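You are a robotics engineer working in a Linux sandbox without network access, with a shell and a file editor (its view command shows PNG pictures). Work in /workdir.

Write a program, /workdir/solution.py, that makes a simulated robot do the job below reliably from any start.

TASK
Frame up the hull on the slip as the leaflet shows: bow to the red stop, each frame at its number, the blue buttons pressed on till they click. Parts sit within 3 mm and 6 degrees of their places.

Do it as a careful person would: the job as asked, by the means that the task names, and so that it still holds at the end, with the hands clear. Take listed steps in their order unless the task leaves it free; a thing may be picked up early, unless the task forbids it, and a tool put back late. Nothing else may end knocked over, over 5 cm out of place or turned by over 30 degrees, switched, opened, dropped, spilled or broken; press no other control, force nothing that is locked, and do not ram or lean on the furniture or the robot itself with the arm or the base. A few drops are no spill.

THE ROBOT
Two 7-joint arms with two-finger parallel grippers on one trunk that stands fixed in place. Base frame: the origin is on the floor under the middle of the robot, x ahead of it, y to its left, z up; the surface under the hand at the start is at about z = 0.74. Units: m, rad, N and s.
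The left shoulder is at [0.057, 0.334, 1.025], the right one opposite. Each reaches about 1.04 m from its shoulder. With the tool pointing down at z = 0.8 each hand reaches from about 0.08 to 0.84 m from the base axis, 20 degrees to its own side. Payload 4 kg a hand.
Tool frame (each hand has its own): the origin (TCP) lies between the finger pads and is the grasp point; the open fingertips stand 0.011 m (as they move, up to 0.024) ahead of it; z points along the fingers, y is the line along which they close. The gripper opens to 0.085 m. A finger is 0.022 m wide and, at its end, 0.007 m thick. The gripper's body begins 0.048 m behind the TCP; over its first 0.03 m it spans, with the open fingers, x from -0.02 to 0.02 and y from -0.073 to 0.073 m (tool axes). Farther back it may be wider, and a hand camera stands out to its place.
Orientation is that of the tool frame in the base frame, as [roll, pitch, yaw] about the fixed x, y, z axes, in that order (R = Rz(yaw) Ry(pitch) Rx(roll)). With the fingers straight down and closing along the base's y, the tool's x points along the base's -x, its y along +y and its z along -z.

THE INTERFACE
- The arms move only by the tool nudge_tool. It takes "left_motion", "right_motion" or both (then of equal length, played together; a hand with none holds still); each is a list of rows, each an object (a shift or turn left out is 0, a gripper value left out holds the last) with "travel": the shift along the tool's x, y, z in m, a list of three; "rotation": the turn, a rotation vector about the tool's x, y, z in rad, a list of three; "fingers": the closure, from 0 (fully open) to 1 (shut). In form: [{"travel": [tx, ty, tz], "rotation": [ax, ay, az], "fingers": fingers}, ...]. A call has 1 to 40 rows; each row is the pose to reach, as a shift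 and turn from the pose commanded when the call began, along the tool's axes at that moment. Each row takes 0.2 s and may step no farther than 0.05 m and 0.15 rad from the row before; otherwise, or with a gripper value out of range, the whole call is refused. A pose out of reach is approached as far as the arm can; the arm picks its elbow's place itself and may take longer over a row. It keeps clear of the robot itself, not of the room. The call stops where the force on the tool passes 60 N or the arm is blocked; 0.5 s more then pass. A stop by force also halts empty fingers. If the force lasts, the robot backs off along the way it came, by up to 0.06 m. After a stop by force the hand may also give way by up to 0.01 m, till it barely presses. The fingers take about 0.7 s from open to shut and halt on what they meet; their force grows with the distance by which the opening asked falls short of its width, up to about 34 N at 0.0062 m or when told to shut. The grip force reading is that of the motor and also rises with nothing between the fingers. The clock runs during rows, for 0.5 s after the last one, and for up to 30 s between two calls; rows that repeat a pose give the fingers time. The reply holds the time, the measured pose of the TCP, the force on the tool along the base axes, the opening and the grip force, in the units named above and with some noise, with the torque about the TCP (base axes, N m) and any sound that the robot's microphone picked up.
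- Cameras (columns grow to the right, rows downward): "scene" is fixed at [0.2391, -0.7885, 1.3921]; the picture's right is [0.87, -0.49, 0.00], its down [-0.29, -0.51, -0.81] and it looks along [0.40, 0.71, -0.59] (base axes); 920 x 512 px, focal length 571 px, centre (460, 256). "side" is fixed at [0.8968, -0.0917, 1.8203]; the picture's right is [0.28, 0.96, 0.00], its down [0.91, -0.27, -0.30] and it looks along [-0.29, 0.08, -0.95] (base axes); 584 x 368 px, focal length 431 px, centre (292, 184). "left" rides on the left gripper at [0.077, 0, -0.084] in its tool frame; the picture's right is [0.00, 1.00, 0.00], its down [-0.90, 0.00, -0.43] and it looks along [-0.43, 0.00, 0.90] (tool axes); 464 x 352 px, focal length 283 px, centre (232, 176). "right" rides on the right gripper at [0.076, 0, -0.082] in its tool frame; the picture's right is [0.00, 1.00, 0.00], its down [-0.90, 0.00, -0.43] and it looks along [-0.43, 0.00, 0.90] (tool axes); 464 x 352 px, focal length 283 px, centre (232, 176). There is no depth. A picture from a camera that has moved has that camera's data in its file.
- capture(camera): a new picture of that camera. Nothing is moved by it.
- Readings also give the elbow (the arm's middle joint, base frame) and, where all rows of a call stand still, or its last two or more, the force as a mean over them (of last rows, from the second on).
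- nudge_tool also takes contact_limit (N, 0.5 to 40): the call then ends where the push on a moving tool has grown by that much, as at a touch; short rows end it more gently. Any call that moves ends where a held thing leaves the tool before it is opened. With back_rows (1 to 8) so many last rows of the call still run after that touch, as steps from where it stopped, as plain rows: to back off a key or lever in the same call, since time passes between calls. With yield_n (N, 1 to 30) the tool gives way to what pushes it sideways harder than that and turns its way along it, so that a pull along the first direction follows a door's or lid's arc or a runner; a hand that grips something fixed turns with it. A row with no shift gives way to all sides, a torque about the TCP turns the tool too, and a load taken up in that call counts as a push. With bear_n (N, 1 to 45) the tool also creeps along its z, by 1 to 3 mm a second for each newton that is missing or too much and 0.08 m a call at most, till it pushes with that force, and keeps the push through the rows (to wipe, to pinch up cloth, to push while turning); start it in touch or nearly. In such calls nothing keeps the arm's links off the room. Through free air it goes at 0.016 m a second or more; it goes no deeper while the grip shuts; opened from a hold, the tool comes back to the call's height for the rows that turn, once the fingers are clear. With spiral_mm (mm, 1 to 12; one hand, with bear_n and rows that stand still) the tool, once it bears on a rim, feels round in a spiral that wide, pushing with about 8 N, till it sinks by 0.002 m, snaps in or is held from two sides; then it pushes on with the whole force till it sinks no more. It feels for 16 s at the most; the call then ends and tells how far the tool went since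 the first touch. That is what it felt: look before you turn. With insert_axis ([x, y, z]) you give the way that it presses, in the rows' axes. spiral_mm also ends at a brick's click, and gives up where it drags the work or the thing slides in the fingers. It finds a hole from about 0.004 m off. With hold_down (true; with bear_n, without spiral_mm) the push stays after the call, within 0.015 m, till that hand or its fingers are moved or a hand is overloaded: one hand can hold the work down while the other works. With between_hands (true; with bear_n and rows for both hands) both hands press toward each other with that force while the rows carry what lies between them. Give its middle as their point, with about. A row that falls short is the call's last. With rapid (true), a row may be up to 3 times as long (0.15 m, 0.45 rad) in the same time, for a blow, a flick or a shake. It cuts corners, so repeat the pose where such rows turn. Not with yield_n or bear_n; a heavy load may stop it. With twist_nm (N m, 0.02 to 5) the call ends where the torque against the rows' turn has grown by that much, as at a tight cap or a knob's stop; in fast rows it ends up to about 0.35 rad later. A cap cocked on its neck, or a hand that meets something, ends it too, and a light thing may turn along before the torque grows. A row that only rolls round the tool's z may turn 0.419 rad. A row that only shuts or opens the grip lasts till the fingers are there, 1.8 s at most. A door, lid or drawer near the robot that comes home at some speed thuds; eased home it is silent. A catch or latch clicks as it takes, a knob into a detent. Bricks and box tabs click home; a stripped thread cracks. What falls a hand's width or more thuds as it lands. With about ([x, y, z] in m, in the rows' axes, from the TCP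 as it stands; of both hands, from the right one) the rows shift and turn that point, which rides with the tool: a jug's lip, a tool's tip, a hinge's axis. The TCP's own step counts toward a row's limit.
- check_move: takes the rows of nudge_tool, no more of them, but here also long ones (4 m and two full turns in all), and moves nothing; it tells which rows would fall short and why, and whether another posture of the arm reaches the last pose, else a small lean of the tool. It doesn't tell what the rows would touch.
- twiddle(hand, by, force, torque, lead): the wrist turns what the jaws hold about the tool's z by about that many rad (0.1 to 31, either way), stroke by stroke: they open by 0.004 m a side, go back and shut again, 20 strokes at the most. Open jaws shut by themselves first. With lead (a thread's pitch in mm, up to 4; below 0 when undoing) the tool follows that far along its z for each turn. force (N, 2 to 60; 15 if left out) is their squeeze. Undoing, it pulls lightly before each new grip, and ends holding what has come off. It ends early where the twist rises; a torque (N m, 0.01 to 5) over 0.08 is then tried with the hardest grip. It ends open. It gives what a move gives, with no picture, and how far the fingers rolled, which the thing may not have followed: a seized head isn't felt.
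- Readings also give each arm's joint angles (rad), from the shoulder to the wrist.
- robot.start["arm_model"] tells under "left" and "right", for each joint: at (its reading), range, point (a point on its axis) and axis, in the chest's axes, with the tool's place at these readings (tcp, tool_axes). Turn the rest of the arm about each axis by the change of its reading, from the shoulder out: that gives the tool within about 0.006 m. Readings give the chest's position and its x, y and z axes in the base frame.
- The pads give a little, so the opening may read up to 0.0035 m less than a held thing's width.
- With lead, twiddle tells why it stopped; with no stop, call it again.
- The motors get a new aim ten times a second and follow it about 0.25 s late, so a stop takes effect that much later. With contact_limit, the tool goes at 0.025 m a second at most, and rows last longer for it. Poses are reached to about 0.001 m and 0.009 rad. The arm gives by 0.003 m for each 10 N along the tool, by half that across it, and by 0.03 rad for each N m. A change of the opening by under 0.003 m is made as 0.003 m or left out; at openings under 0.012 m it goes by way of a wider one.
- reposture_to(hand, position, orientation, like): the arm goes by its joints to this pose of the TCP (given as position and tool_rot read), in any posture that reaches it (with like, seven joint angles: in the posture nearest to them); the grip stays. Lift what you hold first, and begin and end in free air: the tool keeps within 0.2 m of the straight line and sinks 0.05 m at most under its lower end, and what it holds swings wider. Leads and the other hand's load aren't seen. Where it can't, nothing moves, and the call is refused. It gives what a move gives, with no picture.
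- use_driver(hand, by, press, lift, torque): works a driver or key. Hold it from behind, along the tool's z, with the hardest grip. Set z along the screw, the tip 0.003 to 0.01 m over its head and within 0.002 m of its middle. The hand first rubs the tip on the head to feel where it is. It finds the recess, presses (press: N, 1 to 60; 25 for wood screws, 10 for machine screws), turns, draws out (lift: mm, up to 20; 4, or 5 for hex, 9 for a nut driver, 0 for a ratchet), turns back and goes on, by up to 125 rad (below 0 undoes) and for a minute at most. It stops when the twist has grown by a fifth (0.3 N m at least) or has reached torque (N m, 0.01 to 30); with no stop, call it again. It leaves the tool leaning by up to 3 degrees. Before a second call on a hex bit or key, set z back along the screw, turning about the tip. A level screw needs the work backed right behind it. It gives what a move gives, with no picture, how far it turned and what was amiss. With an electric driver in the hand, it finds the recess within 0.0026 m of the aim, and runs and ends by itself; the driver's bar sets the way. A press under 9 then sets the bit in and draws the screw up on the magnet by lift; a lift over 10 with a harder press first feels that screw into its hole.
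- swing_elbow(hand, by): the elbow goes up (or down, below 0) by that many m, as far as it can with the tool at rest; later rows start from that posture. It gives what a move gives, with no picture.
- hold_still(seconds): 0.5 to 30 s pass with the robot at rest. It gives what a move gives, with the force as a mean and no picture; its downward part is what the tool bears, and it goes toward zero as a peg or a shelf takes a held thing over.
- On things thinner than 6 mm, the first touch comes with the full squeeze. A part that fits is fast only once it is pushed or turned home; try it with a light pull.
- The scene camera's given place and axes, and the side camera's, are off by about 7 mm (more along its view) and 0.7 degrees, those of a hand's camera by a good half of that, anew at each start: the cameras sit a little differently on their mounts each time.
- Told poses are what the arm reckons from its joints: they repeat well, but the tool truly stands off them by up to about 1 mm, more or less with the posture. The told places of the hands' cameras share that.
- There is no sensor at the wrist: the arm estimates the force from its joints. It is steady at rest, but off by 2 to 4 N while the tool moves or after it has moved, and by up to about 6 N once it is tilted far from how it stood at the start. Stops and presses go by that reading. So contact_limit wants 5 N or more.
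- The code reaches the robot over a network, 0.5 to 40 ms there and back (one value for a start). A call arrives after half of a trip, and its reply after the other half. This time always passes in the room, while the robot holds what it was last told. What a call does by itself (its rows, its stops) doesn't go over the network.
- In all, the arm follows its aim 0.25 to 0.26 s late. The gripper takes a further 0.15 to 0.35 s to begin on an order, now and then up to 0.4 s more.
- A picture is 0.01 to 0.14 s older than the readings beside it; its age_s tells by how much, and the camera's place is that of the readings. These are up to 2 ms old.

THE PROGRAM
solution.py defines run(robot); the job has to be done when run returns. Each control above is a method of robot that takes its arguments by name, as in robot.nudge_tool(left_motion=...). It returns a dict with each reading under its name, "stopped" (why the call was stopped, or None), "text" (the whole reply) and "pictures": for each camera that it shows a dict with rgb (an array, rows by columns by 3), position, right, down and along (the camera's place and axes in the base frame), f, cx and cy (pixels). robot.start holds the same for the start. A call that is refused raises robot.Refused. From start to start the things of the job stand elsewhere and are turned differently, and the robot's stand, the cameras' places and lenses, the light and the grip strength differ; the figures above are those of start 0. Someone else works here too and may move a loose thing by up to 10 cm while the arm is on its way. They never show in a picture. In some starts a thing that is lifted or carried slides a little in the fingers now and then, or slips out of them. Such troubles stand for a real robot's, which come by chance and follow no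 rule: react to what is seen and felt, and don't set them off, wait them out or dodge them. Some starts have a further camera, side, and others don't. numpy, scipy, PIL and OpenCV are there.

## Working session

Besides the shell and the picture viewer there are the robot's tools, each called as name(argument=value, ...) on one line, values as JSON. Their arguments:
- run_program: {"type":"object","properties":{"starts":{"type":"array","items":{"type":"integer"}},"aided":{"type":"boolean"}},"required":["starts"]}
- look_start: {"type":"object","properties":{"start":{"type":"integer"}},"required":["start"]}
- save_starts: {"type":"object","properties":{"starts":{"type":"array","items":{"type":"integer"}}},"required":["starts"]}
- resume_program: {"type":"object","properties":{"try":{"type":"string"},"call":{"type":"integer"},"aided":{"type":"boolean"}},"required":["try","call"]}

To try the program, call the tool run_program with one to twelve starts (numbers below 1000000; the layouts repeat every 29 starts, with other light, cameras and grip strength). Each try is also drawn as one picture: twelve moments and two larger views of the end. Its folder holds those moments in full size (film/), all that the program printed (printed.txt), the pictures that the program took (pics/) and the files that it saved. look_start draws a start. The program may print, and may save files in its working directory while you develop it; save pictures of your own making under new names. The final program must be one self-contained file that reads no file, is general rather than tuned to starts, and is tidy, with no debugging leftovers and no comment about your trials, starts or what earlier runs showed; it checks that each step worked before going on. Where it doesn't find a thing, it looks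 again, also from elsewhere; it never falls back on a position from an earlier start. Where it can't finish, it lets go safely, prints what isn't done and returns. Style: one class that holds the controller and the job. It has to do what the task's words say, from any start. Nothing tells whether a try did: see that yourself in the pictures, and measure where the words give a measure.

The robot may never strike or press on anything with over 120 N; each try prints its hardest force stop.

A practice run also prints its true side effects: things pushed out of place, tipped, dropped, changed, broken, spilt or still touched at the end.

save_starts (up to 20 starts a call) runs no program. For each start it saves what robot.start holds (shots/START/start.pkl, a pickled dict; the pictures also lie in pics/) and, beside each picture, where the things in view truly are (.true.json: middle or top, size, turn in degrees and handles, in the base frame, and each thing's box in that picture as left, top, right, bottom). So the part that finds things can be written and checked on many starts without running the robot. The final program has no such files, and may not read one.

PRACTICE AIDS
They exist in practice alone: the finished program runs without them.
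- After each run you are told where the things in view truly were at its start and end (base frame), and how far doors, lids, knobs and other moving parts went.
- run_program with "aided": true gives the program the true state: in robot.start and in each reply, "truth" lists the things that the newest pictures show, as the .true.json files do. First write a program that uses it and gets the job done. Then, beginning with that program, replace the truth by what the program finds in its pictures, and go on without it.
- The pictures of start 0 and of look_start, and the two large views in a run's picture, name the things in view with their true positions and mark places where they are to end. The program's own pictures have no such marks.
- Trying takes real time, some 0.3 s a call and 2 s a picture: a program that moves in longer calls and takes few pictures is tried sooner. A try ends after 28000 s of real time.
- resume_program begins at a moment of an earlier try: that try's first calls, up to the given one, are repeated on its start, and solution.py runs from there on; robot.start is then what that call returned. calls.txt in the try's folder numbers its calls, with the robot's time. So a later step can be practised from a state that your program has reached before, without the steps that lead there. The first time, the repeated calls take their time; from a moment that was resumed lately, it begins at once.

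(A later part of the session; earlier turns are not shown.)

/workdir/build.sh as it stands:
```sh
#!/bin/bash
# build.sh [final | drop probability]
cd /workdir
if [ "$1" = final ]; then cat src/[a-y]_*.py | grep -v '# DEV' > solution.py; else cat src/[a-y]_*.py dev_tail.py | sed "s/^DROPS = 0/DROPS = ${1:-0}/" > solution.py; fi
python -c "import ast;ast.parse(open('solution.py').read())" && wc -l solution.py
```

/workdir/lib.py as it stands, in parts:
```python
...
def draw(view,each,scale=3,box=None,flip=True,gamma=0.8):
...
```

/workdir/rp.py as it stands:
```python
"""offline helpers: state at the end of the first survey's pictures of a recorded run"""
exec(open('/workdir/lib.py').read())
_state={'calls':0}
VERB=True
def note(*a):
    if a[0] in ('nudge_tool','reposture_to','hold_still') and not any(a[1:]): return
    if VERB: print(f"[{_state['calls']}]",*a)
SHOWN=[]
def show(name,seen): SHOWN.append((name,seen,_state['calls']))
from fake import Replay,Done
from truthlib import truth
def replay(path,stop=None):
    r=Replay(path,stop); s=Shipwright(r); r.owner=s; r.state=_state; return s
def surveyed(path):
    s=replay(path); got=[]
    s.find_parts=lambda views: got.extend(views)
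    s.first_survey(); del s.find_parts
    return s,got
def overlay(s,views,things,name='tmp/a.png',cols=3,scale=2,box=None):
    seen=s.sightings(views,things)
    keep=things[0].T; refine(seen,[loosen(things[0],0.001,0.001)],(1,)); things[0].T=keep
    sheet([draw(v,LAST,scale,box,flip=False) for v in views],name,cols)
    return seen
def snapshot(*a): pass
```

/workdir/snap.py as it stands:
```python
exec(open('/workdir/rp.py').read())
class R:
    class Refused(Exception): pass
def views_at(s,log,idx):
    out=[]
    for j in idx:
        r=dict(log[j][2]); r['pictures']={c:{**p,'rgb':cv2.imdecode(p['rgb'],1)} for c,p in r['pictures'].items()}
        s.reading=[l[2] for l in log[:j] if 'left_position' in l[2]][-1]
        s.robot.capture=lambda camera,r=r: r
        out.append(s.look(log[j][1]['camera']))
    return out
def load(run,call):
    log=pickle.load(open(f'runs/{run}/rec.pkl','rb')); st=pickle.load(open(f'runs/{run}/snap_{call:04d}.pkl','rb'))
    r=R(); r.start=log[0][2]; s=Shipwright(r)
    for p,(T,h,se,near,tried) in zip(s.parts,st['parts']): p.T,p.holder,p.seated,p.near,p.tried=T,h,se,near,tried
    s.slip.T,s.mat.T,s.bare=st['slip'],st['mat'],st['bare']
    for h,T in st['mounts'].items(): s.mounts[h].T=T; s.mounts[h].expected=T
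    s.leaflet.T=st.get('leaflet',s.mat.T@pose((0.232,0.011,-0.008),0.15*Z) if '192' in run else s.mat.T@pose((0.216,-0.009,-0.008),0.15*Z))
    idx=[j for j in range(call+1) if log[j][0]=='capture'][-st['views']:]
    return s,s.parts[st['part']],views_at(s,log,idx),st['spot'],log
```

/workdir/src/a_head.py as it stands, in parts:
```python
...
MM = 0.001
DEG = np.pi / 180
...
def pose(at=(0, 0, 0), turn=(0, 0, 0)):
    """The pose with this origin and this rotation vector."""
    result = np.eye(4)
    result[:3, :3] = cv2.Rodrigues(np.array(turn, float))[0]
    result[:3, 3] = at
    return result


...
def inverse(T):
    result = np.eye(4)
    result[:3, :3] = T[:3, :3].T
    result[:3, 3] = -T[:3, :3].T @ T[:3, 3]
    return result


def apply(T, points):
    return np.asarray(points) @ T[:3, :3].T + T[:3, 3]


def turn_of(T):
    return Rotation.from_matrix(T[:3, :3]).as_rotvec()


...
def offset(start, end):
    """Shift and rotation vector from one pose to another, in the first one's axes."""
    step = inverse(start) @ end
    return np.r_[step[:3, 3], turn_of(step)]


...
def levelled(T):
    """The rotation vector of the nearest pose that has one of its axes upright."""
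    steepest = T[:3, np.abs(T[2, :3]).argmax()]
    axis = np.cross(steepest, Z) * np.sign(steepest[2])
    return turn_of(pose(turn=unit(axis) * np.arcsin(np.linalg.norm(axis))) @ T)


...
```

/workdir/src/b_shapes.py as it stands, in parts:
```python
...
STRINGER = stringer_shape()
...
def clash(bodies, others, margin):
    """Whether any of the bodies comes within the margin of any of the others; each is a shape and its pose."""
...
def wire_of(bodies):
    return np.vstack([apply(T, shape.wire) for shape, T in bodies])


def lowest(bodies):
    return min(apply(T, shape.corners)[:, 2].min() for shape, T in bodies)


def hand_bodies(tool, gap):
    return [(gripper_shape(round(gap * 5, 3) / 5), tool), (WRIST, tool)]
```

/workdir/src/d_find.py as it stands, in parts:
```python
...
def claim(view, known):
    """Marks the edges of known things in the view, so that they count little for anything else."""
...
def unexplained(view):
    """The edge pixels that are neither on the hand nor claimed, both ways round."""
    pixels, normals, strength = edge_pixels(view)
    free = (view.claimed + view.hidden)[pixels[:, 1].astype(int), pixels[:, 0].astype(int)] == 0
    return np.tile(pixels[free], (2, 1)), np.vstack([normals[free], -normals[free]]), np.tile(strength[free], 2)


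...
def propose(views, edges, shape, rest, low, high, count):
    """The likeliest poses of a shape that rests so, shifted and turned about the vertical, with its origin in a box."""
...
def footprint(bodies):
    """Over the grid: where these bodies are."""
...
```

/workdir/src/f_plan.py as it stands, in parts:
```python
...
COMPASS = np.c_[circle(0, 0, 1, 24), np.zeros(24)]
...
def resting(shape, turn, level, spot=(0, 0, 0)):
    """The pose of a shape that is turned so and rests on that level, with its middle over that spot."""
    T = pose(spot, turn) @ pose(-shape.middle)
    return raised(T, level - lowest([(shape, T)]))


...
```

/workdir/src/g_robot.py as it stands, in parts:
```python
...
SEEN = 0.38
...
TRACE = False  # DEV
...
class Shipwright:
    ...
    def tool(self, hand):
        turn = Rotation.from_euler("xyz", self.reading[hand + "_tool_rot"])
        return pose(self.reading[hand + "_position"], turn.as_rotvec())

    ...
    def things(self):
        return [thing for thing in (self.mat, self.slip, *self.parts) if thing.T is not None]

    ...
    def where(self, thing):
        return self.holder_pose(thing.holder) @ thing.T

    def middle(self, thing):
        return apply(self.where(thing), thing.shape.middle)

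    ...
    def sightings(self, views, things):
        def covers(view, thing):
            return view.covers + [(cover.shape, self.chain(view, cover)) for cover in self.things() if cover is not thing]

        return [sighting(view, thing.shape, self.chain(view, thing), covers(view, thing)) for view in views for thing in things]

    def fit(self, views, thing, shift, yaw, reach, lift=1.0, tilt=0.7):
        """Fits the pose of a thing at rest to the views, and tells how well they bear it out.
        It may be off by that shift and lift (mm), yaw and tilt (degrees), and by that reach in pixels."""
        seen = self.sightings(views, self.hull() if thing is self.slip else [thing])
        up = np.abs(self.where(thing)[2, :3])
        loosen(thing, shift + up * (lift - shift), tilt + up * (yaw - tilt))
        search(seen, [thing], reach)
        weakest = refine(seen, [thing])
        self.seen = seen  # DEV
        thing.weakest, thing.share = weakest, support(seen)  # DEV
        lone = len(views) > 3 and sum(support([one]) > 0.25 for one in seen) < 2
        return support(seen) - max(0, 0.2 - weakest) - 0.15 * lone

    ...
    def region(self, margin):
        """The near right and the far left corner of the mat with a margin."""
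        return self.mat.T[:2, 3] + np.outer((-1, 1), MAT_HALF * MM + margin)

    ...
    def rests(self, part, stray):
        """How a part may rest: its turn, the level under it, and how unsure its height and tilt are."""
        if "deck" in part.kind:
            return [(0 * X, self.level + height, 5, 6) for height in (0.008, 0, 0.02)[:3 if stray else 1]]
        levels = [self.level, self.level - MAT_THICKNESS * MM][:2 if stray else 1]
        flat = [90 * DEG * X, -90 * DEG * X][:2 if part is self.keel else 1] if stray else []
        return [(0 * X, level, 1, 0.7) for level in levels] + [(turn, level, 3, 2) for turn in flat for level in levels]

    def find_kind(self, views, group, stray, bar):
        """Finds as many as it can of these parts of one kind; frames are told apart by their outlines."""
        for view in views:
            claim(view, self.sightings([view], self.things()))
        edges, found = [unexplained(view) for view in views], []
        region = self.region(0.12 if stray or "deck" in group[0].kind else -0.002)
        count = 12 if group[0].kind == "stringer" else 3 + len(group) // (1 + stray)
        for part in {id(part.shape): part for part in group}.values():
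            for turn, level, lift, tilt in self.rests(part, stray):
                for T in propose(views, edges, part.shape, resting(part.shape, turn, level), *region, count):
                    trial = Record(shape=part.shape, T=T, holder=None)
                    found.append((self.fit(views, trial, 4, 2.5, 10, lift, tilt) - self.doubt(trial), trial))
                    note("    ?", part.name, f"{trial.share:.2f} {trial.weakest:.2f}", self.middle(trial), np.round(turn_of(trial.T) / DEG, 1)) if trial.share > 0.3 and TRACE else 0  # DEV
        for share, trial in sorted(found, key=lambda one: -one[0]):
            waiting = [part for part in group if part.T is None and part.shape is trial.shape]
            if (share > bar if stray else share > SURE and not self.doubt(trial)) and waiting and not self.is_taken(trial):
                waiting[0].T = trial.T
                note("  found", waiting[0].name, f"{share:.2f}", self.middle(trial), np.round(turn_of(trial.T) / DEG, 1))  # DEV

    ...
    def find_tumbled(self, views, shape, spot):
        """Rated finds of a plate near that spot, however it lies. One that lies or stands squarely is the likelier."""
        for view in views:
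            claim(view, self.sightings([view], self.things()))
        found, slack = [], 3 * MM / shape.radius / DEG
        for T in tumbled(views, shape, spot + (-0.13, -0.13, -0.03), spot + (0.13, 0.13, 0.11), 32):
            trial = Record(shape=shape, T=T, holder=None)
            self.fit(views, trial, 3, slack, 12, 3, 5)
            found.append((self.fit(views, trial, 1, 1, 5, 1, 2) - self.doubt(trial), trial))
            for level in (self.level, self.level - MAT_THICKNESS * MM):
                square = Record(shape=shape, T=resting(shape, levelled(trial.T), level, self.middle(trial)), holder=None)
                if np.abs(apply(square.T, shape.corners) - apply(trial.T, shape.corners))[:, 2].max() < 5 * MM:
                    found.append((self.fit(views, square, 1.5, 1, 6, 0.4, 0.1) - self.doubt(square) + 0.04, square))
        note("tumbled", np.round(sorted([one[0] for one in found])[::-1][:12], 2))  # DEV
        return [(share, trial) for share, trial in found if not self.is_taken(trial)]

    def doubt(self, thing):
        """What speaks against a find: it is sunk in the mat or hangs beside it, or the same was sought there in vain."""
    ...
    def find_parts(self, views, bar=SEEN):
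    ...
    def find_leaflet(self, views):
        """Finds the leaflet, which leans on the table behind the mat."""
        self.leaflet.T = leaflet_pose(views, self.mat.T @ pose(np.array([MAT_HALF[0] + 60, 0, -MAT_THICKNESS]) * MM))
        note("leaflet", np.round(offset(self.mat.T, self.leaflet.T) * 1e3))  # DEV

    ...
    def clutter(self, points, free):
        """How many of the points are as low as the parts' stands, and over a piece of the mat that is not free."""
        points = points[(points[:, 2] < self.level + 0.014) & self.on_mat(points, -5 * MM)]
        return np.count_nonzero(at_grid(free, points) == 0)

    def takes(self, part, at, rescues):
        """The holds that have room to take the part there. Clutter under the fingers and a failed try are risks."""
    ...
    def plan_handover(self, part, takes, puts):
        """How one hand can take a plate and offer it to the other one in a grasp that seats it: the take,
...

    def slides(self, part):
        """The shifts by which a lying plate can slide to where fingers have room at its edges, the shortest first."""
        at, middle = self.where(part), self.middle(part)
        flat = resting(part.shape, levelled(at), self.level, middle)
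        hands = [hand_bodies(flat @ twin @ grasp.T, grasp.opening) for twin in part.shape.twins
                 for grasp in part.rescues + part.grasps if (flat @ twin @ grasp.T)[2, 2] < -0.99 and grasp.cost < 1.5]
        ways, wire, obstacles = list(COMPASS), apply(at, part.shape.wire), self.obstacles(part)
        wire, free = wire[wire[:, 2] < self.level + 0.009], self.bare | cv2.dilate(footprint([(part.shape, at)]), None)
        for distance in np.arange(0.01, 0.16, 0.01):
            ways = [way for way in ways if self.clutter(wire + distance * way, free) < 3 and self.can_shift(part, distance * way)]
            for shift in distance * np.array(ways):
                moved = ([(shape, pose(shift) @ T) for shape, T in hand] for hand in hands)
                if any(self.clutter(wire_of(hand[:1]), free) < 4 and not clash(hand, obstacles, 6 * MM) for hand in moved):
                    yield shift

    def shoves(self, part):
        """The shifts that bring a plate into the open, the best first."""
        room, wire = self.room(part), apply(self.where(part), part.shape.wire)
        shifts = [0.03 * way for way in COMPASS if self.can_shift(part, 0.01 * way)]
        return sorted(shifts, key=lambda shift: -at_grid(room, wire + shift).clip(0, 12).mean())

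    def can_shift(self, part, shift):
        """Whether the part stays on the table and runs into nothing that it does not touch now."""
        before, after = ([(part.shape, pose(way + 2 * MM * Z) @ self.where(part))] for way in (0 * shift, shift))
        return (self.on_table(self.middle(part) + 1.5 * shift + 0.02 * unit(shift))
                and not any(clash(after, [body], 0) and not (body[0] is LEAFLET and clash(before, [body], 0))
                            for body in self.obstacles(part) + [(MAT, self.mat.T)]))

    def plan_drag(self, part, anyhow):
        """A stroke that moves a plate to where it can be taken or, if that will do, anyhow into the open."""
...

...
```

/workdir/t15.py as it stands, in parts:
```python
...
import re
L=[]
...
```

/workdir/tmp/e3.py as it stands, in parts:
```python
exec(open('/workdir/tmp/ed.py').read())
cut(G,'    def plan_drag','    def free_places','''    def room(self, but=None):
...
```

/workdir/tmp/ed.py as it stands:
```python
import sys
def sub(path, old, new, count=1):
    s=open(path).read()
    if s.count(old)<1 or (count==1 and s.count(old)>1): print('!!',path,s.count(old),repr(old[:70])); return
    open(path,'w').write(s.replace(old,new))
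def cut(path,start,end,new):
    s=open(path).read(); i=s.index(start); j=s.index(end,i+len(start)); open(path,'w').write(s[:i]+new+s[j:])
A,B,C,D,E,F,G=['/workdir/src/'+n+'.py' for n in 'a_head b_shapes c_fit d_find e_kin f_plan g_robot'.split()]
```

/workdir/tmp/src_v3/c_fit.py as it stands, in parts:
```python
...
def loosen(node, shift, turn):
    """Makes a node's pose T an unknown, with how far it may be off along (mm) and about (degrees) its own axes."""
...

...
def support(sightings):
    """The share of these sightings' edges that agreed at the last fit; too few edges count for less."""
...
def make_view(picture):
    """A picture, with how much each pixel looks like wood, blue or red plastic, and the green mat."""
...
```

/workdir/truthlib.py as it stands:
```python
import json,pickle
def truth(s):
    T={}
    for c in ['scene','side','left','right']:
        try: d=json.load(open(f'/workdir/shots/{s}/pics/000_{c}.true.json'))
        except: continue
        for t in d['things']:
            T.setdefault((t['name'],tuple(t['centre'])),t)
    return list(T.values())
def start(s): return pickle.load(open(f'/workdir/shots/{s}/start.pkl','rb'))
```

```bash
cd /workdir; cat > tmp/e4.py <<'EOF'
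exec(open('/workdir/tmp/ed.py').read())
cut(G,'    def slides','    def shoves','''    def slides(self, part):
        """The shifts by which a lying plate can slide to where fingers have room at its edges, the shortest first."""
        at, obstacles = self.where(part), self.obstacles(part)
        flat = resting(part.shape, levelled(at), lowest([(part.shape, at)]), self.middle(part))
        holds = [hold for hold in self.holds(part, flat, part.rescues) if hold.tool[2, 2] < -0.99 and hold.grasp.cost < 1.5]
        ways, wire = list(COMPASS), apply(at, part.shape.wire)
        wire, free = wire[wire[:, 2] < self.level + 0.009], self.bare | cv2.dilate(footprint([(part.shape, at)]), None)
        for distance in np.arange(0.01, 0.16, 0.01):
            ways = [way for way in ways if self.clutter(wire + distance * way, free) < 3 and self.can_shift(part, distance * way)]
            for shift in distance * np.array(ways):
                hands = (hand_bodies(pose(shift) @ hold.tool, hold.grasp.opening) for hold in holds)
                if any(self.clutter(wire_of(hand[:1]), free) < 4 and not clash(hand, obstacles, 6 * MM) for hand in hands):
                    yield shift

''')
EOF
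python tmp/e4.py; cat > t26.py <<'EOF'
exec(open('snap.py').read())
VERB=False
s,part,views,spot,log=load('019_start203',307)
st=[make_view(p) for p in s.robot.start['pictures'].values()]
for v in st: v.chain=[inverse(v.told)]
s.find_leaflet(views+st); print(s.leaflet.T[:3,3],turn_of(s.leaflet.T)/DEG)
found=sorted(s.find_tumbled(views,part.shape,spot),key=lambda o:-o[0]); part.T=found[0][1].T
print(apply(inverse(s.leaflet.T),apply(part.T,part.shape.corners)).min(0),apply(inverse(s.leaflet.T),apply(part.T,part.shape.corners)).max(0))
for k in range(4):
    tk=s.takes(part,s.where(part),part.rescues); print('takes',len(tk))
    if tk: break
    print(list(itertools.islice(s.slides(part),4)))
    dr=s.plan_drag(part,True); print(dr[0],dr[1][:3,3],dr[2]); part.tried.append(dr[1]); part.T=pose(dr[2]*0.6)@part.T
EOF
OMP_NUM_THREADS=1 python t26.py
```

```text
[ 0.778 -0.002  0.74 ] [-0.    -0.     8.696]
[-0.017  0.205  0.002] [0.077 0.293 0.007]
takes 0
[]
left [0.749 0.255 0.77 ] [0.    0.045 0.   ]
takes 8
```

```bash
cd /workdir; cat plan_all.py; export OMP_NUM_THREADS=1; (python t15.py 019_start192 017_start180 014_start38 > tmp/o1.txt 2>&1 &) ; timeout 500 python t15.py 012_start27 012_start9 017_start145; sleep 10; cat tmp/o1.txt
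```

```text
exec(open('rp.py').read())
from truthlib import start
class R:
    class Refused(Exception): pass
def setup(n):
    r=R(); r.start=start(n); s=Shipwright(r); tr=truth(n)
    def get(name): 
        out=[]
        for t in tr:
            if t['name']==name and not any(np.linalg.norm(np.array(t['centre'])-o['centre'])<0.005 for o in out): out.append(t)
        return out
    sl=get('building slip')[0]
    s.slip.T=pose((*sl['centre'][:2],0.7677),sl['yaw']*DEG*Z)
    # mat from frames grid
    fr=get('hull frame'); kc=get('keel')[0]['centre']
    s.mat.T=pose((kc[0]+0.036,kc[1]+0.003,0.7477))
    def place(p,t,extra=0):
        flat=t['foot_top_z'][1]-t['foot_top_z'][0]<0.01
        turn=pose(turn=(t['yaw']+extra)*DEG*Z)
        if flat: turn=turn@pose(turn=90*DEG*X)
        p.T=pose(t['centre'])@turn@pose(-p.shape.middle)
    place(s.keel,get('keel')[0])
    for t in fr:
        w=round(max(t['size'][:2])*1000); p=s.parts[1+FRAME_WIDTHS.index(w)]; place(p,t,90)
    for p,t in zip(s.parts[9:11],get('stringer')): place(p,t)
    for p,name in zip(s.parts[11:13],('aft deck','fore deck')): place(p,get(name)[0])
    for p,t in zip(s.parts[13:],get('deck button')):
        if abs(t['tilt'])>45: p.T=pose(t['centre'],-90*DEG*Y)@pose(-BUTTON.middle)
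        else: place(p,t)
    s.bare=s.on_mat(GRID.reshape(-1,3)+s.level*Z,0).reshape(GRID.shape[:2]).astype('u1')
    for p in [s.slip]+s.parts:
        if p.T is None: continue
        w=apply(p.T,p.shape.corners)[:,:2]; c=np.rint((w-GRID[0,0,:2])/GRID_STEP).astype('i4')[:,::-1]
        cv2.fillConvexPoly(s.bare,cv2.convexHull(np.ascontiguousarray(c)),0)
    return s
def tilt(T): return np.arccos(np.clip(-T[2,2],-1,1))/DEG
if __name__=='__main__':
  for n in map(int,sys.argv[1:]):
    s=setup(n); out=[]; t0=time.time()
    for p in s.parts:
        if p.T is None: out.append(p.name+':unseen'); 
        else:
          for step in range(3):
            takes,puts=s.takes(p),s.holds(p,s.goal(p))
            d=next(s.pairs(p,takes,puts),None)
            if d:
                if max(tilt(d[0].tool),tilt(d[1].tool))>5 or d[0].cost+d[1].cost>1.5 or step: out.append(f"{p.name}:{d[0].hand[0]} {tilt(d[0].tool):.0f}/{tilt(d[1].tool):.0f} c{d[0].cost+d[1].cost:.1f}")
                break
            h=s.plan_handover(p,takes,puts)
            if h: out.append(f"{p.name}:HAND {h[0].hand[0]} {tilt(h[0].tool):.0f} offer {h[1].tool[:3,3]} {h[1].tool[:3,2]} acc {h[2].tool[:3,3]} {h[2].tool[:3,2]}"); break
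            t1=time.time(); dd=s.plan_set_down(p,takes,puts)
            if dd is None: out.append(f"{p.name}:NONE takes {len(takes)} puts {len(puts)}"); break
            out.append(f"{p.name}:SET {dd[0].hand[0]} {tilt(dd[0].tool):.0f}/{tilt(dd[1].tool):.0f} z{dd[1].at[2,2]:.0f} {time.time()-t1:.0f}s"); p.T=dd[1].at
        p.T,p.holder=p.seat,('slip' if p is s.keel else 'keel')
    print(n,f"{time.time()-t0:.0f}s",s.slip.T[:2,3],' | '.join(out),flush=True)
012_start27 54s [0.8  0.8  0.78 0.78 0.77 0.77 0.71 0.71 0.77 0.77] keel:0.63 deck:0.62 frame:0.68 stringer:0.59 ['OFF starboard stringer [ 0.57  -0.381  0.74 ]']
012_start9 52s [0.72 0.72 0.7  0.25 0.25 0.24 0.7  0.7  0.7  0.17] keel:0.58 deck:0.78 frame:0.58 stringer:0.61 ['OFF aft button [0.591 0.246 0.752]', 'OFF fore button [0.651 0.256 0.752]']
017_start145 39s [0.79 0.74 0.74 0.66 0.65 0.18 0.72 0.72 0.72 0.72] keel:0.65 deck:0.73 frame:0.61 stringer:0.68 []
019_start192 40s [0.78 0.76 0.75 0.1  0.09 0.06 0.75 0.75 0.75 0.12] keel:0.61 deck:0.73 frame:0.66 stringer:0.65 []
017_start180 41s [0.82 0.82 0.72 0.72 0.67 0.31 0.72 0.72 0.72 0.72] keel:0.68 deck:0.73 frame:0.64 stringer:0.65 []
014_start38 51s [0.76 0.72 0.72 0.72 0.31 0.28 0.72 0.72 0.72 0.72] keel:0.61 deck:0.78 frame:0.59 stringer:0.62 []
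```

```bash
cd /workdir; export OMP_NUM_THREADS=1; python - <<'EOF'
from truthlib import *
for s in (27,9):
    for t in truth(s):
        if t['name'] in('stringer','deck button'): print(s,t['name'],t['centre'],t['yaw'])
EOF
cat > t22.py <<'EOF'
exec(open('rp.py').read())
VERB=False
ims=[]
for r in ('012_start27','012_start9'):
    s,views=surveyed('runs/'+r)
    ims+=[cv2.resize(v.rgb[...,::-1].astype('u1'),None,fx=0.66,fy=0.66,interpolation=cv2.INTER_AREA) for v in views[:6]]
cv2.imwrite('tmp/a.png',np.vstack([np.hstack(ims[i:i+6]) for i in range(0,len(ims),6)]))
EOF
python t22.py & python t15.py 014_start114; wait
```

```text
27 stringer [0.355, 0.023, 0.748] -89.0
27 stringer [0.439, 0.07, 0.756] -90.0
27 deck button [0.357, -0.179, 0.748] -93.0
27 deck button [0.375, -0.316, 0.755] -160.0
9 stringer [0.333, 0.312, 0.742] 101.0
9 stringer [0.439, 0.07, 0.756] -90.0
9 deck button [0.357, -0.188, 0.748] 92.0
9 deck button [0.356, -0.316, 0.747] -4.0
014_start114 54s [0.84 0.84 0.69 0.69 0.67 0.32 0.74 0.74 0.74 0.74] keel:0.61 deck:0.77 frame:0.61 stringer:0.54 ['OFF starboard stringer [ 0.488 -0.382  0.739]']
```

View /workdir/tmp/a.png

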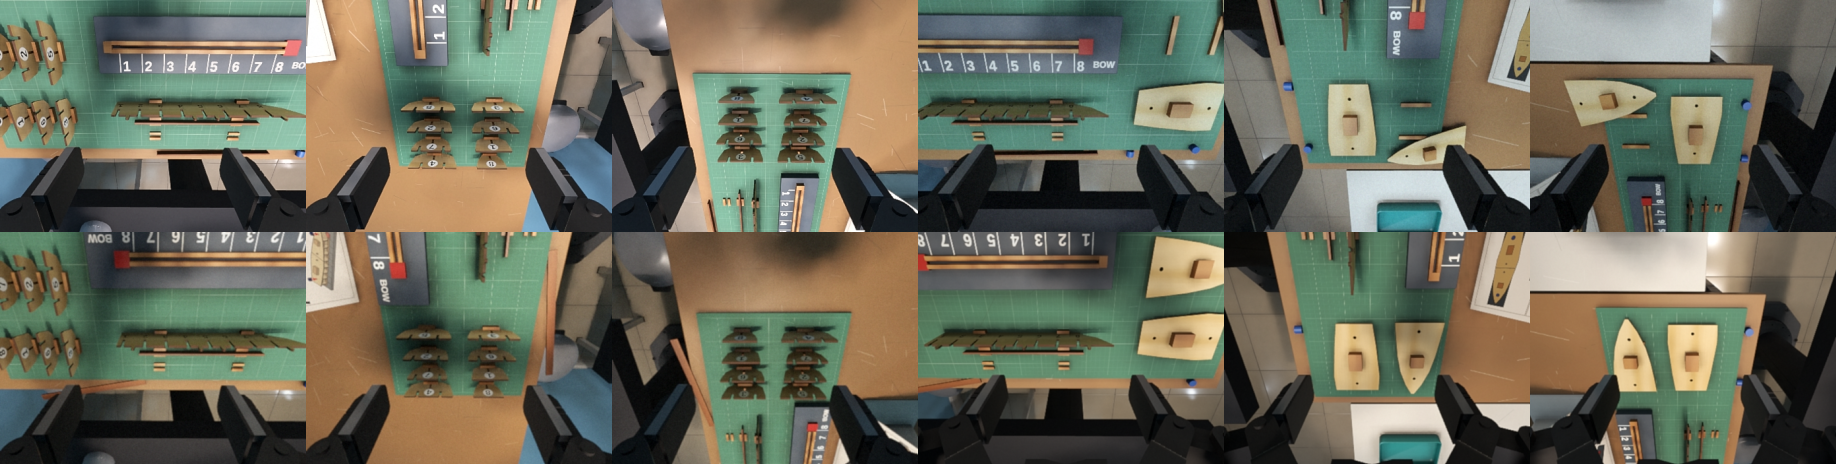

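```bash
cd /workdir; export OMP_NUM_THREADS=1; grep -E "stringer" runs/014_start114/printed.txt | grep -vE "in hand|seated" | cut -c1-130 | head -12
cat > t22.py <<'EOF'
exec(open('rp.py').read())
VERB=False
s,views=surveyed('runs/'+sys.argv[1]); s.find_parts(views)
p=s.parts[10]; g=p.T; p.T=None; VERB=True; TRACE=True
s.find_kind(views,[p],True,SEEN); p.T=None
ims=[]
for T in (resting(STRINGER,90*DEG*Z,0.74,(0.355,0.023,0)),g):
    trial=Record(shape=STRINGER,T=T,holder=None)
    print(s.fit(views,trial,4,2.5,10),trial.share,trial.weakest,s.middle(trial),[round(float(support([x])),2) for x in s.seen])
    vs=[x.view for x in sorted(s.seen,key=lambda x:-x.evidence)[:4]]
    ims+=[draw(v,LAST,1,None,False) for v in vs]
cv2.imwrite('tmp/a.png',np.vstack([np.hstack(ims[i:i+4]) for i in range(0,len(ims),4)]))
EOF
python t22.py 014_start114
```

```text
[44]   found port stringer 0.63 [0.438 0.07  0.754] [ 0.1  0.3 90. ]
[44]   found starboard stringer 0.58 [0.362 0.023 0.753] [ 0.   0.7 91.5]
[378] ===== port stringer left cost 0.0 704.6
[389] close look port stringer 0.73 (0.73 0.60) [-0.1 -1.   1.3 -4.9 -2.9 -0.4]
[392] close look port stringer 0.70 (0.70 0.56) [ 0.4  0.2 -0.  11.3  0.9  0.2]
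[403] observe port stringer hull 0.64 part 0.63 0.71 slip [ 0.4  0.4  0.3 -1.8] part [-0.  -0.2 -0.2 -8.1 -0.8  0.1] keel [ 0.3 -0
[413] observe port stringer hull 0.62 part 0.61 0.66 slip [ 0.   0.1  0.4 -1.4] part [  0.2  -0.4   0.2 -33.8   2.4  -0. ] keel [ 
[414] ===== starboard stringer left cost 0.0 763.5
[424] close look starboard stringer 0.64 (0.64 0.64) [-0.1  7.  -5.2 19.7 -5.7 -6. ]
[427] close look starboard stringer 0.56 (0.56 0.51) [ 0.7  0.4 -0.9 20.6 -1.7 -0.2]
fit_in starboard stringer: the fingers met something beside it
fit_in starboard stringer: it is not where it was
[44]     ? starboard stringer 0.33 0.22 [ 0.732 -0.029  0.753] [ 0.5  0.7 88. ]
[44]     ? starboard stringer 0.45 0.40 [0.483 0.1   0.753] [-6.5 -4.4 91.1]
[44]     ? starboard stringer 0.35 -0.05 [ 0.639 -0.377  0.752] [  6.4  -0.1 175.2]
[44]     ? starboard stringer 0.31 -0.10 [ 0.658 -0.394  0.747] [ 2.  -0.3  0.1]
[44]     ? starboard stringer 0.32 -0.03 [ 0.729 -0.394  0.748] [ 1.9 -0.3  0.2]
[44]     ? starboard stringer 0.34 0.19 [0.74  0.096 0.744] [ 0.5 -0.1 89.6]
[44]     ? starboard stringer 0.37 -0.02 [ 0.592 -0.394  0.747] [ 1.9 -0.2  0. ]
[44]     ? starboard stringer 0.36 0.22 [0.738 0.033 0.745] [ 1.   0.1 89. ]
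[44]     ? starboard stringer 0.37 0.05 [ 0.516 -0.394  0.747] [  0.   -2.5 179.9]
[44]     ? starboard stringer 0.38 0.25 [ 0.736 -0.039  0.745] [ 0.7 -0.2 88.5]
[44]     ? starboard stringer 0.45 0.37 [ 0.323 -0.42   0.744] [   0.8   -1.8 -179.9]
[44]     ? starboard stringer 0.37 0.14 [ 0.443 -0.394  0.747] [  -0.7    2.4 -179.9]
[44]     ? starboard stringer 0.34 0.18 [0.737 0.119 0.746] [72.1 71.  65.6]
[44]     ? starboard stringer 0.34 0.16 [0.341 0.611 0.743] [70.8 67.6 70.2]
[44]     ? starboard stringer 0.44 0.29 [0.346 0.022 0.753] [79.1 79.9 62.8]
[44]     ? starboard stringer 0.46 0.12 [ 0.652 -0.383  0.745] [93.6 -0.1  0.3]
[44]     ? starboard stringer 0.37 0.13 [0.364 0.023 0.753] [57.7 58.2 76.6]
[44]     ? starboard stringer 0.48 0.16 [ 0.77  -0.382  0.746] [94.1 -0.1  0.3]
[44]     ? starboard stringer 0.34 0.25 [ 0.442 -0.493  0.75 ] [69.8 70.2 67.6]
[44]     ? starboard stringer 0.34 0.22 [0.341 0.538 0.743] [73.3 64.7 71.1]
[44]     ? starboard stringer 0.50 0.44 [0.469 0.099 0.744] [74.6 89.3 55.6]
[44]     ? starboard stringer 0.58 0.12 [ 0.58  -0.382  0.74 ] [ -0.4 125.1 129.3]
[44]     ? starboard stringer 0.33 0.16 [0.338 0.606 0.739] [69.7 69.1 69.5]
[44]     ? starboard stringer 0.49 0.20 [ 0.751 -0.387  0.74 ] [93.5 -0.1  0.4]
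[44]     ? starboard stringer 0.51 0.14 [ 0.655 -0.387  0.734] [93.2 -0.4  0.5]
[44]     ? starboard stringer 0.33 0.20 [0.337 0.539 0.737] [70.2 68.  69.8]
[44]     ? starboard stringer 0.59 0.11 [ 0.589 -0.382  0.739] [ -0.6 127.1 127.1]
[44]     ? starboard stringer 0.57 0.17 [ 0.488 -0.382  0.739] [  -0.1 -128.  -126.4]
[44]     ? starboard stringer 0.45 0.29 [0.349 0.023 0.757] [71.3 72.9 68.3]
[44]     ? starboard stringer 0.34 0.18 [0.336 0.433 0.734] [71.9 67.2 69.9]
[44]   found starboard stringer 0.54 [ 0.488 -0.382  0.739] [  -0.1 -128.  -126.4]
0.597879085008701 0.597879085008701 0.5303578181944826 [0.355 0.022 0.746] [0.58, 0.0, 0.52, 0.67, 0.41, 0.63, 0.56, 0.58, 0.55, 0.75, 0.69, 0.77]
0.5583067128445953 0.5741817114747112 0.1841250013698842 [ 0.488 -0.382  0.739] [0.0, 0.0, 0.0, 0.52, 0.71, 0.53, 0.0, 0.0, 0.0, 0.0, 0.0, 0.0]
```

View /workdir/tmp/a.png

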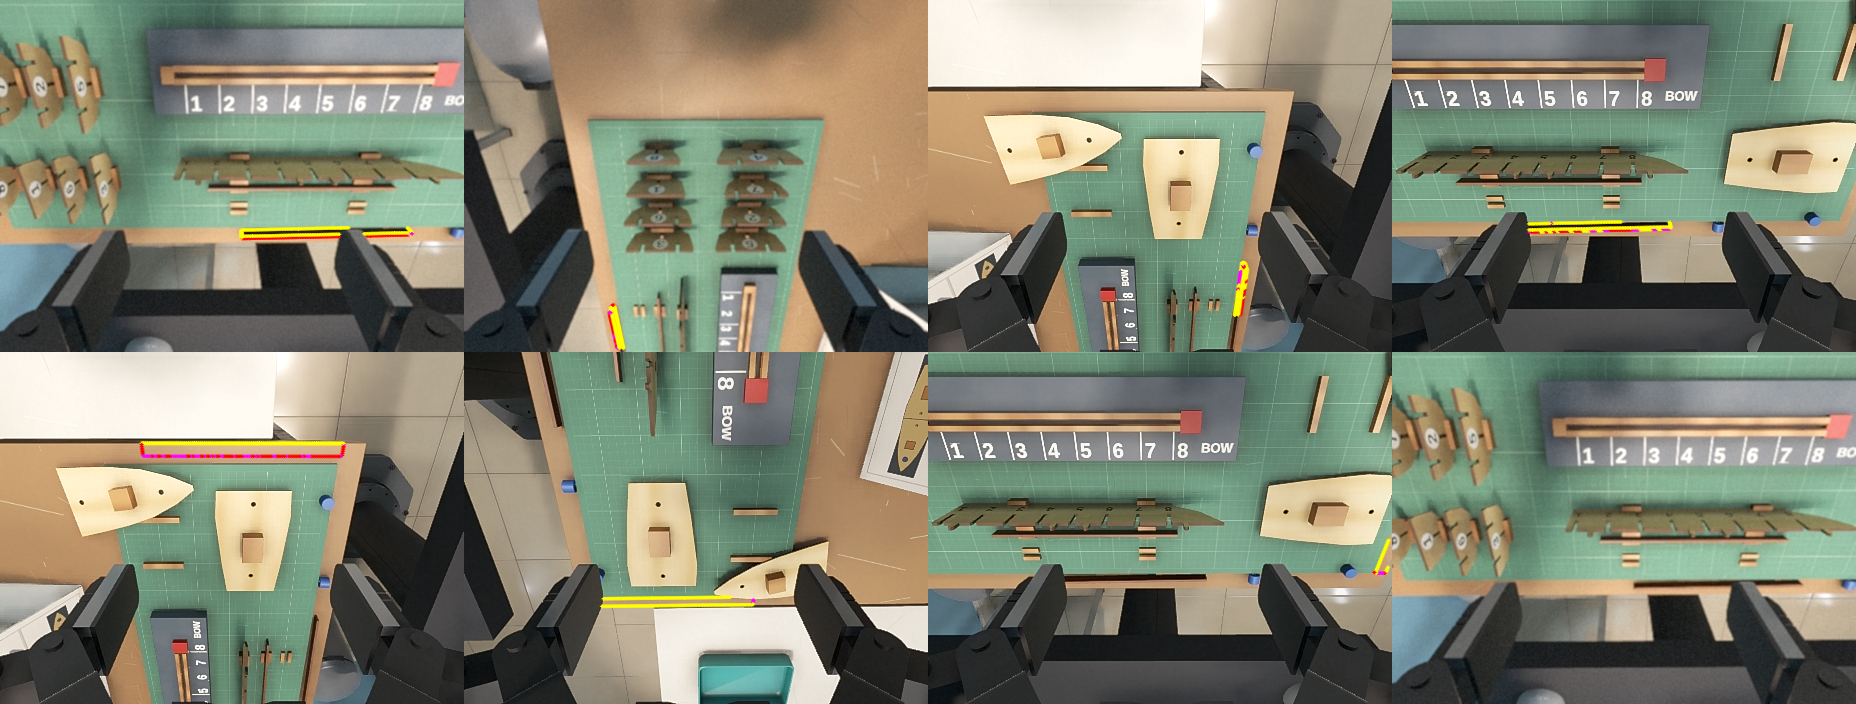

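```bash
cd /workdir; export OMP_NUM_THREADS=1; cat > t22.py <<'EOF'
exec(open('rp.py').read())
VERB=False
for r,spot in (('014_start114',(0.355,0.023)),('012_start27',(0.355,0.023)),('012_start9',(0.333,0.312))):
    s,views=surveyed('runs/'+r); s.find_parts(views)
    p=s.parts[10]; p.T=None
    for view in views: claim(view, s.sightings([view], s.things()))
    edges=[unexplained(v) for v in views]
    for turn, level, lift, tilt in s.rests(p, True):
        Ts=propose(views, edges, p.shape, resting(p.shape, turn, level), *s.region(0.12), 40)
        print(r,turn,round(level,3),len(Ts),[(k,np.round(apply(T,p.shape.middle)[:2]-spot,3).tolist()) for k,T in enumerate(Ts) if np.linalg.norm(apply(T,p.shape.middle)[:2]-spot)<0.03])
EOF
python t22.py
```

```text
014_start114 [0. 0. 0.] 0.748 40 [(15, [0.01, 0.01]), (26, [-0.004, -0.0])]
014_start114 [0. 0. 0.] 0.74 40 [(12, [0.004, 0.002])]
014_start114 [1.571 0.    0.   ] 0.748 40 [(4, [-0.008, -0.004]), (6, [0.008, -0.0])]
014_start114 [1.571 0.    0.   ] 0.74 40 [(9, [-0.014, 0.002]), (27, [-0.002, -0.0])]
012_start27 [0. 0. 0.] 0.748 25 [(9, [0.008, 0.021]), (14, [-0.004, 0.003])]
012_start27 [0. 0. 0.] 0.74 25 [(8, [0.002, 0.013]), (16, [-0.01, -0.019])]
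012_start27 [1.571 0.    0.   ] 0.748 29 [(4, [-0.008, -0.005]), (8, [0.008, 0.001])]
012_start27 [1.571 0.    0.   ] 0.74 30 [(7, [-0.014, -0.005]), (25, [-0.002, 0.001])]
012_start9 [0. 0. 0.] 0.748 39 [(6, [0.013, 0.003]), (14, [0.003, -0.011]), (27, [-0.009, 0.009])]
012_start9 [0. 0. 0.] 0.74 35 [(6, [0.007, 0.005]), (15, [-0.003, -0.007]), (32, [-0.015, 0.017])]
012_start9 [1.571 0.    0.   ] 0.748 40 [(0, [0.003, 0.015]), (18, [-0.005, -0.007])]
012_start9 [1.571 0.    0.   ] 0.74 40 [(0, [-0.001, 0.001]), (19, [-0.013, -0.001])]
```

```bash
cd /workdir; export OMP_NUM_THREADS=1; cat > tmp/e5.py <<'EOF'
exec(open('/workdir/tmp/ed.py').read())
sub(G,'def fit(self, views, thing, shift, yaw, reach, lift=1.0, tilt=0.7):','def fit(self, views, thing, shift, yaw, reach, lift=1.0, tilt=0.7, ends=0.2):')
sub(G,'''and by that reach in pixels."""''','''and by that reach in pixels.
        It counts against the fit if less than that share of the edges at its ends agree."""''')
sub(G,'max(0, 0.2 - weakest)','max(0, ends - weakest)')
sub(G,'''count = 12 if group[0].kind == "stringer" else''','''count = 12 * (1 + stray) if group[0].kind == "stringer" else''')
sub(G,'''                    found.append((self.fit(views, trial, 4, 2.5, 10, lift, tilt) - self.doubt(trial), trial))
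''','''                    share = self.fit(views, trial, 4, 2.5, 10, lift, tilt)
                    if stray and share > 0.25:
                        share = self.fit(views, trial, (10, 2, 2), 1, 20, lift / 2, tilt / 2, ends=0.4)
                    found.append((share - self.doubt(trial), trial))
''')
sub(G,'self.fit(views, trial, 1, 1, 5, 1, 2) -','self.fit(views, trial, 1, 1, 5, 1, 2, ends=0.3) -')
sub(G,'self.fit(views, square, 1.5, 1, 6, 0.4, 0.1) -','self.fit(views, square, 1.5, 1, 6, 0.4, 0.1, ends=0.3) -')
sub(G,'loosen(thing, shift + up * (lift - shift), tilt + up * (yaw - tilt))','loosen(thing, (1 - up) * shift + up * lift, (1 - up) * tilt + up * yaw)')
sub('/workdir/plan_all.py','s.takes(p),','s.takes(p,s.where(p),[]),')
sub('/workdir/plan_all.py','''            h=s.plan_handover(p,takes,puts)
''','''            takes=s.takes(p,s.where(p),p.rescues); h=None if p.kind=='button' else s.plan_handover(p,takes,puts)
''')
sub('/workdir/plan_all.py',''' offer {h[1].tool[:3,3]} {h[1].tool[:3,2]} acc {h[2].tool[:3,3]} {h[2].tool[:3,2]}''','')
sub('/workdir/plan_all.py','''    def place(''','''    st=[make_view(p) for p in r.start['pictures'].values()]
    for v in st: v.chain=[inverse(v.told)]
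    s.find_leaflet(st)
    def place(''')
sub('/workdir/plan_all.py','''s.slip.T[:2,3],''','''np.round(offset(s.mat.T,s.leaflet.T)[[0,1,5]]*1e3),''')
sub('/workdir/plan_all.py','''class R:''','''VERB=False\nclass R:''')
EOF
python tmp/e5.py; (python t15.py 014_start114 012_start27 012_start9 > tmp/o1.txt 2>&1 &) ; timeout 560 python plan_all.py $(seq 0 28) | cut -c1-250; cat tmp/o1.txt
```

```text
0 11s [203. -22. 171.] frame 7:l 12/12 c1.2 | frame 8:l 12/12 c1.3 | starboard stringer:r 24/24 c3.5 | aft deck:l 24/24 c2.5 | fore deck:r 0/0 c2.1 | aft button:l 30/60 c3.8
1 13s [ 220. -124.   42.] fore button:r 12/12 c0.8
2 12s [206.  39. 146.] frame 8:l 12/12 c1.2 | aft deck:l 24/24 c1.7 | aft button:l 12/12 c1.0
3 13s [211.  57. 158.] port stringer:l 0/0 c1.8 | aft button:l 0/0 c1.6 | fore button:l 12/12 c0.8
4 12s [232.  13. -59.] frame 7:l 12/12 c1.2 | frame 8:l 12/12 c1.7 | aft deck:r 12/12 c1.4
5 11s [231.  25. -71.] aft deck:l 12/12 c1.7 | fore deck:r 12/12 c2.8 | aft button:l 42/48 c3.1 | fore button:l 30/60 c3.1
6 19s [ 203.   61. -116.] fore button:SET r 0/0 z0 2s | fore button:l 30/60 c3.1
7 11s [187.  48.  91.] starboard stringer:l 0/0 c1.5 | fore deck:r 0/0 c1.8 | aft button:l 30/60 c3.1
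8 16s [222.  34. 153.] aft button:r 12/12 c0.8 | fore button:r 12/12 c0.8
9 18s [186.  -4.  -4.] port stringer:HAND r 20 | fore deck:r 24/24 c2.1 | aft button:l 42/48 c3.1 | fore button:l 12/12 c1.8
10 12s [ 221.  134. -195.] frame 8:l 12/12 c1.2 | aft deck:l 24/24 c1.7
11 16s [191. -30.  50.] fore button:l 12/12 c0.8
12 16s [189. -40. -63.] frame 1:l 12/12 c1.2 | aft button:r 12/12 c0.8
13 15s [208.   5. 140.] frame 7:l 12/12 c1.2 | frame 8:l 12/12 c1.7 | fore deck:r 0/0 c3.0
14 19s [211. -13.  18.] aft deck:r 12/12 c0.8 | fore deck:r 12/12 c2.3 | fore button:SET r 0/0 z0 3s | fore button:r 42/48 c3.1
15 11s [194.  36.   6.] frame 7:l 12/12 c1.2 | frame 8:l 12/12 c1.7 | aft deck:r 12/12 c1.4 | aft button:l 42/48 c3.1
16 14s [ 195.  136. -111.] fore deck:r 24/24 c1.7 | fore button:l 24/24 c1.7
17 17s [216. -92.  62.] fore deck:r 12/12 c0.9 | fore button:SET l 22/8 z0 2s | fore button:r 42/48 c3.1
18 19s [229.   7. 162.] frame 7:l 12/12 c1.2 | frame 8:l 12/12 c1.9 | fore deck:r 12/12 c2.3 | aft button:SET r 8/8 z0 2s | aft button:r 42/48 c3.1 | fore button:SET r 8/8 z0 2s | fore button:l 54/36 c3.2
19 12s [210.  -7. 150.] frame 7:l 12/12 c1.2 | frame 8:l 12/12 c1.7 | aft deck:l 12/12 c1.4 | aft button:l 24/24 c1.7
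20 13s [227.  82.  67.] aft deck:l 12/12 c1.3
21 10s [216.  44.  67.] frame 8:l 12/12 c1.2 | aft deck:l 24/24 c1.7 | fore deck:r 0/0 c3.4 | aft button:l 30/60 c3.1
22 14s [214. -15. 111.] 
23 11s [235.  37. -64.] frame 8:l 12/12 c1.2 | aft deck:r 24/24 c1.8 | fore deck:r 0/0 c3.4 | aft button:l 42/48 c3.1
24 15s [ 210.   -2. -190.] fore button:l 12/12 c0.8
25 12s [232.  -7. -63.] fore deck:r 12/12 c4.7 | fore button:r 12/12 c0.8
26 18s [ 207.   57. -127.] fore deck:r 0/0 c3.0 | aft button:SET l 8/8 z0 2s | aft button:r 42/48 c3.5 | fore button:r 12/12 c0.8
27 12s [230. -30.  -6.] aft deck:l 12/12 c1.3 | aft button:l 30/60 c3.1
28 12s [222. -29.  63.] keel:l 12/12 c1.1 | frame 6:l 12/12 c1.2 | frame 7:l 12/12 c1.6 | frame 8:l 24/24 c2.0 | port stringer:l 12/12 c1.2 | aft deck:l 24/24 c1.7 | fore deck:r 12/12 c1.8 | fore button:r 12/12 c0.8
014_start114 71s [0.84 0.84 0.69 0.69 0.67 0.32 0.74 0.74 0.74 0.74] keel:0.61 deck:0.77 frame:0.61 stringer:0.60 []
012_start27 80s [0.8  0.8  0.78 0.78 0.77 0.77 0.71 0.71 0.77 0.77] keel:0.63 deck:0.62 frame:0.68 stringer:0.65 []
012_start9 69s [0.72 0.72 0.7  0.25 0.25 0.24 0.7  0.7  0.7  0.17] keel:0.58 deck:0.78 frame:0.58 stringer:0.61 ['OFF aft button [0.591 0.246 0.752]', 'OFF fore button [0.651 0.256 0.752]']
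```

```bash
cd /workdir; ./build.sh 0.45
```

```text
2222 solution.py
```

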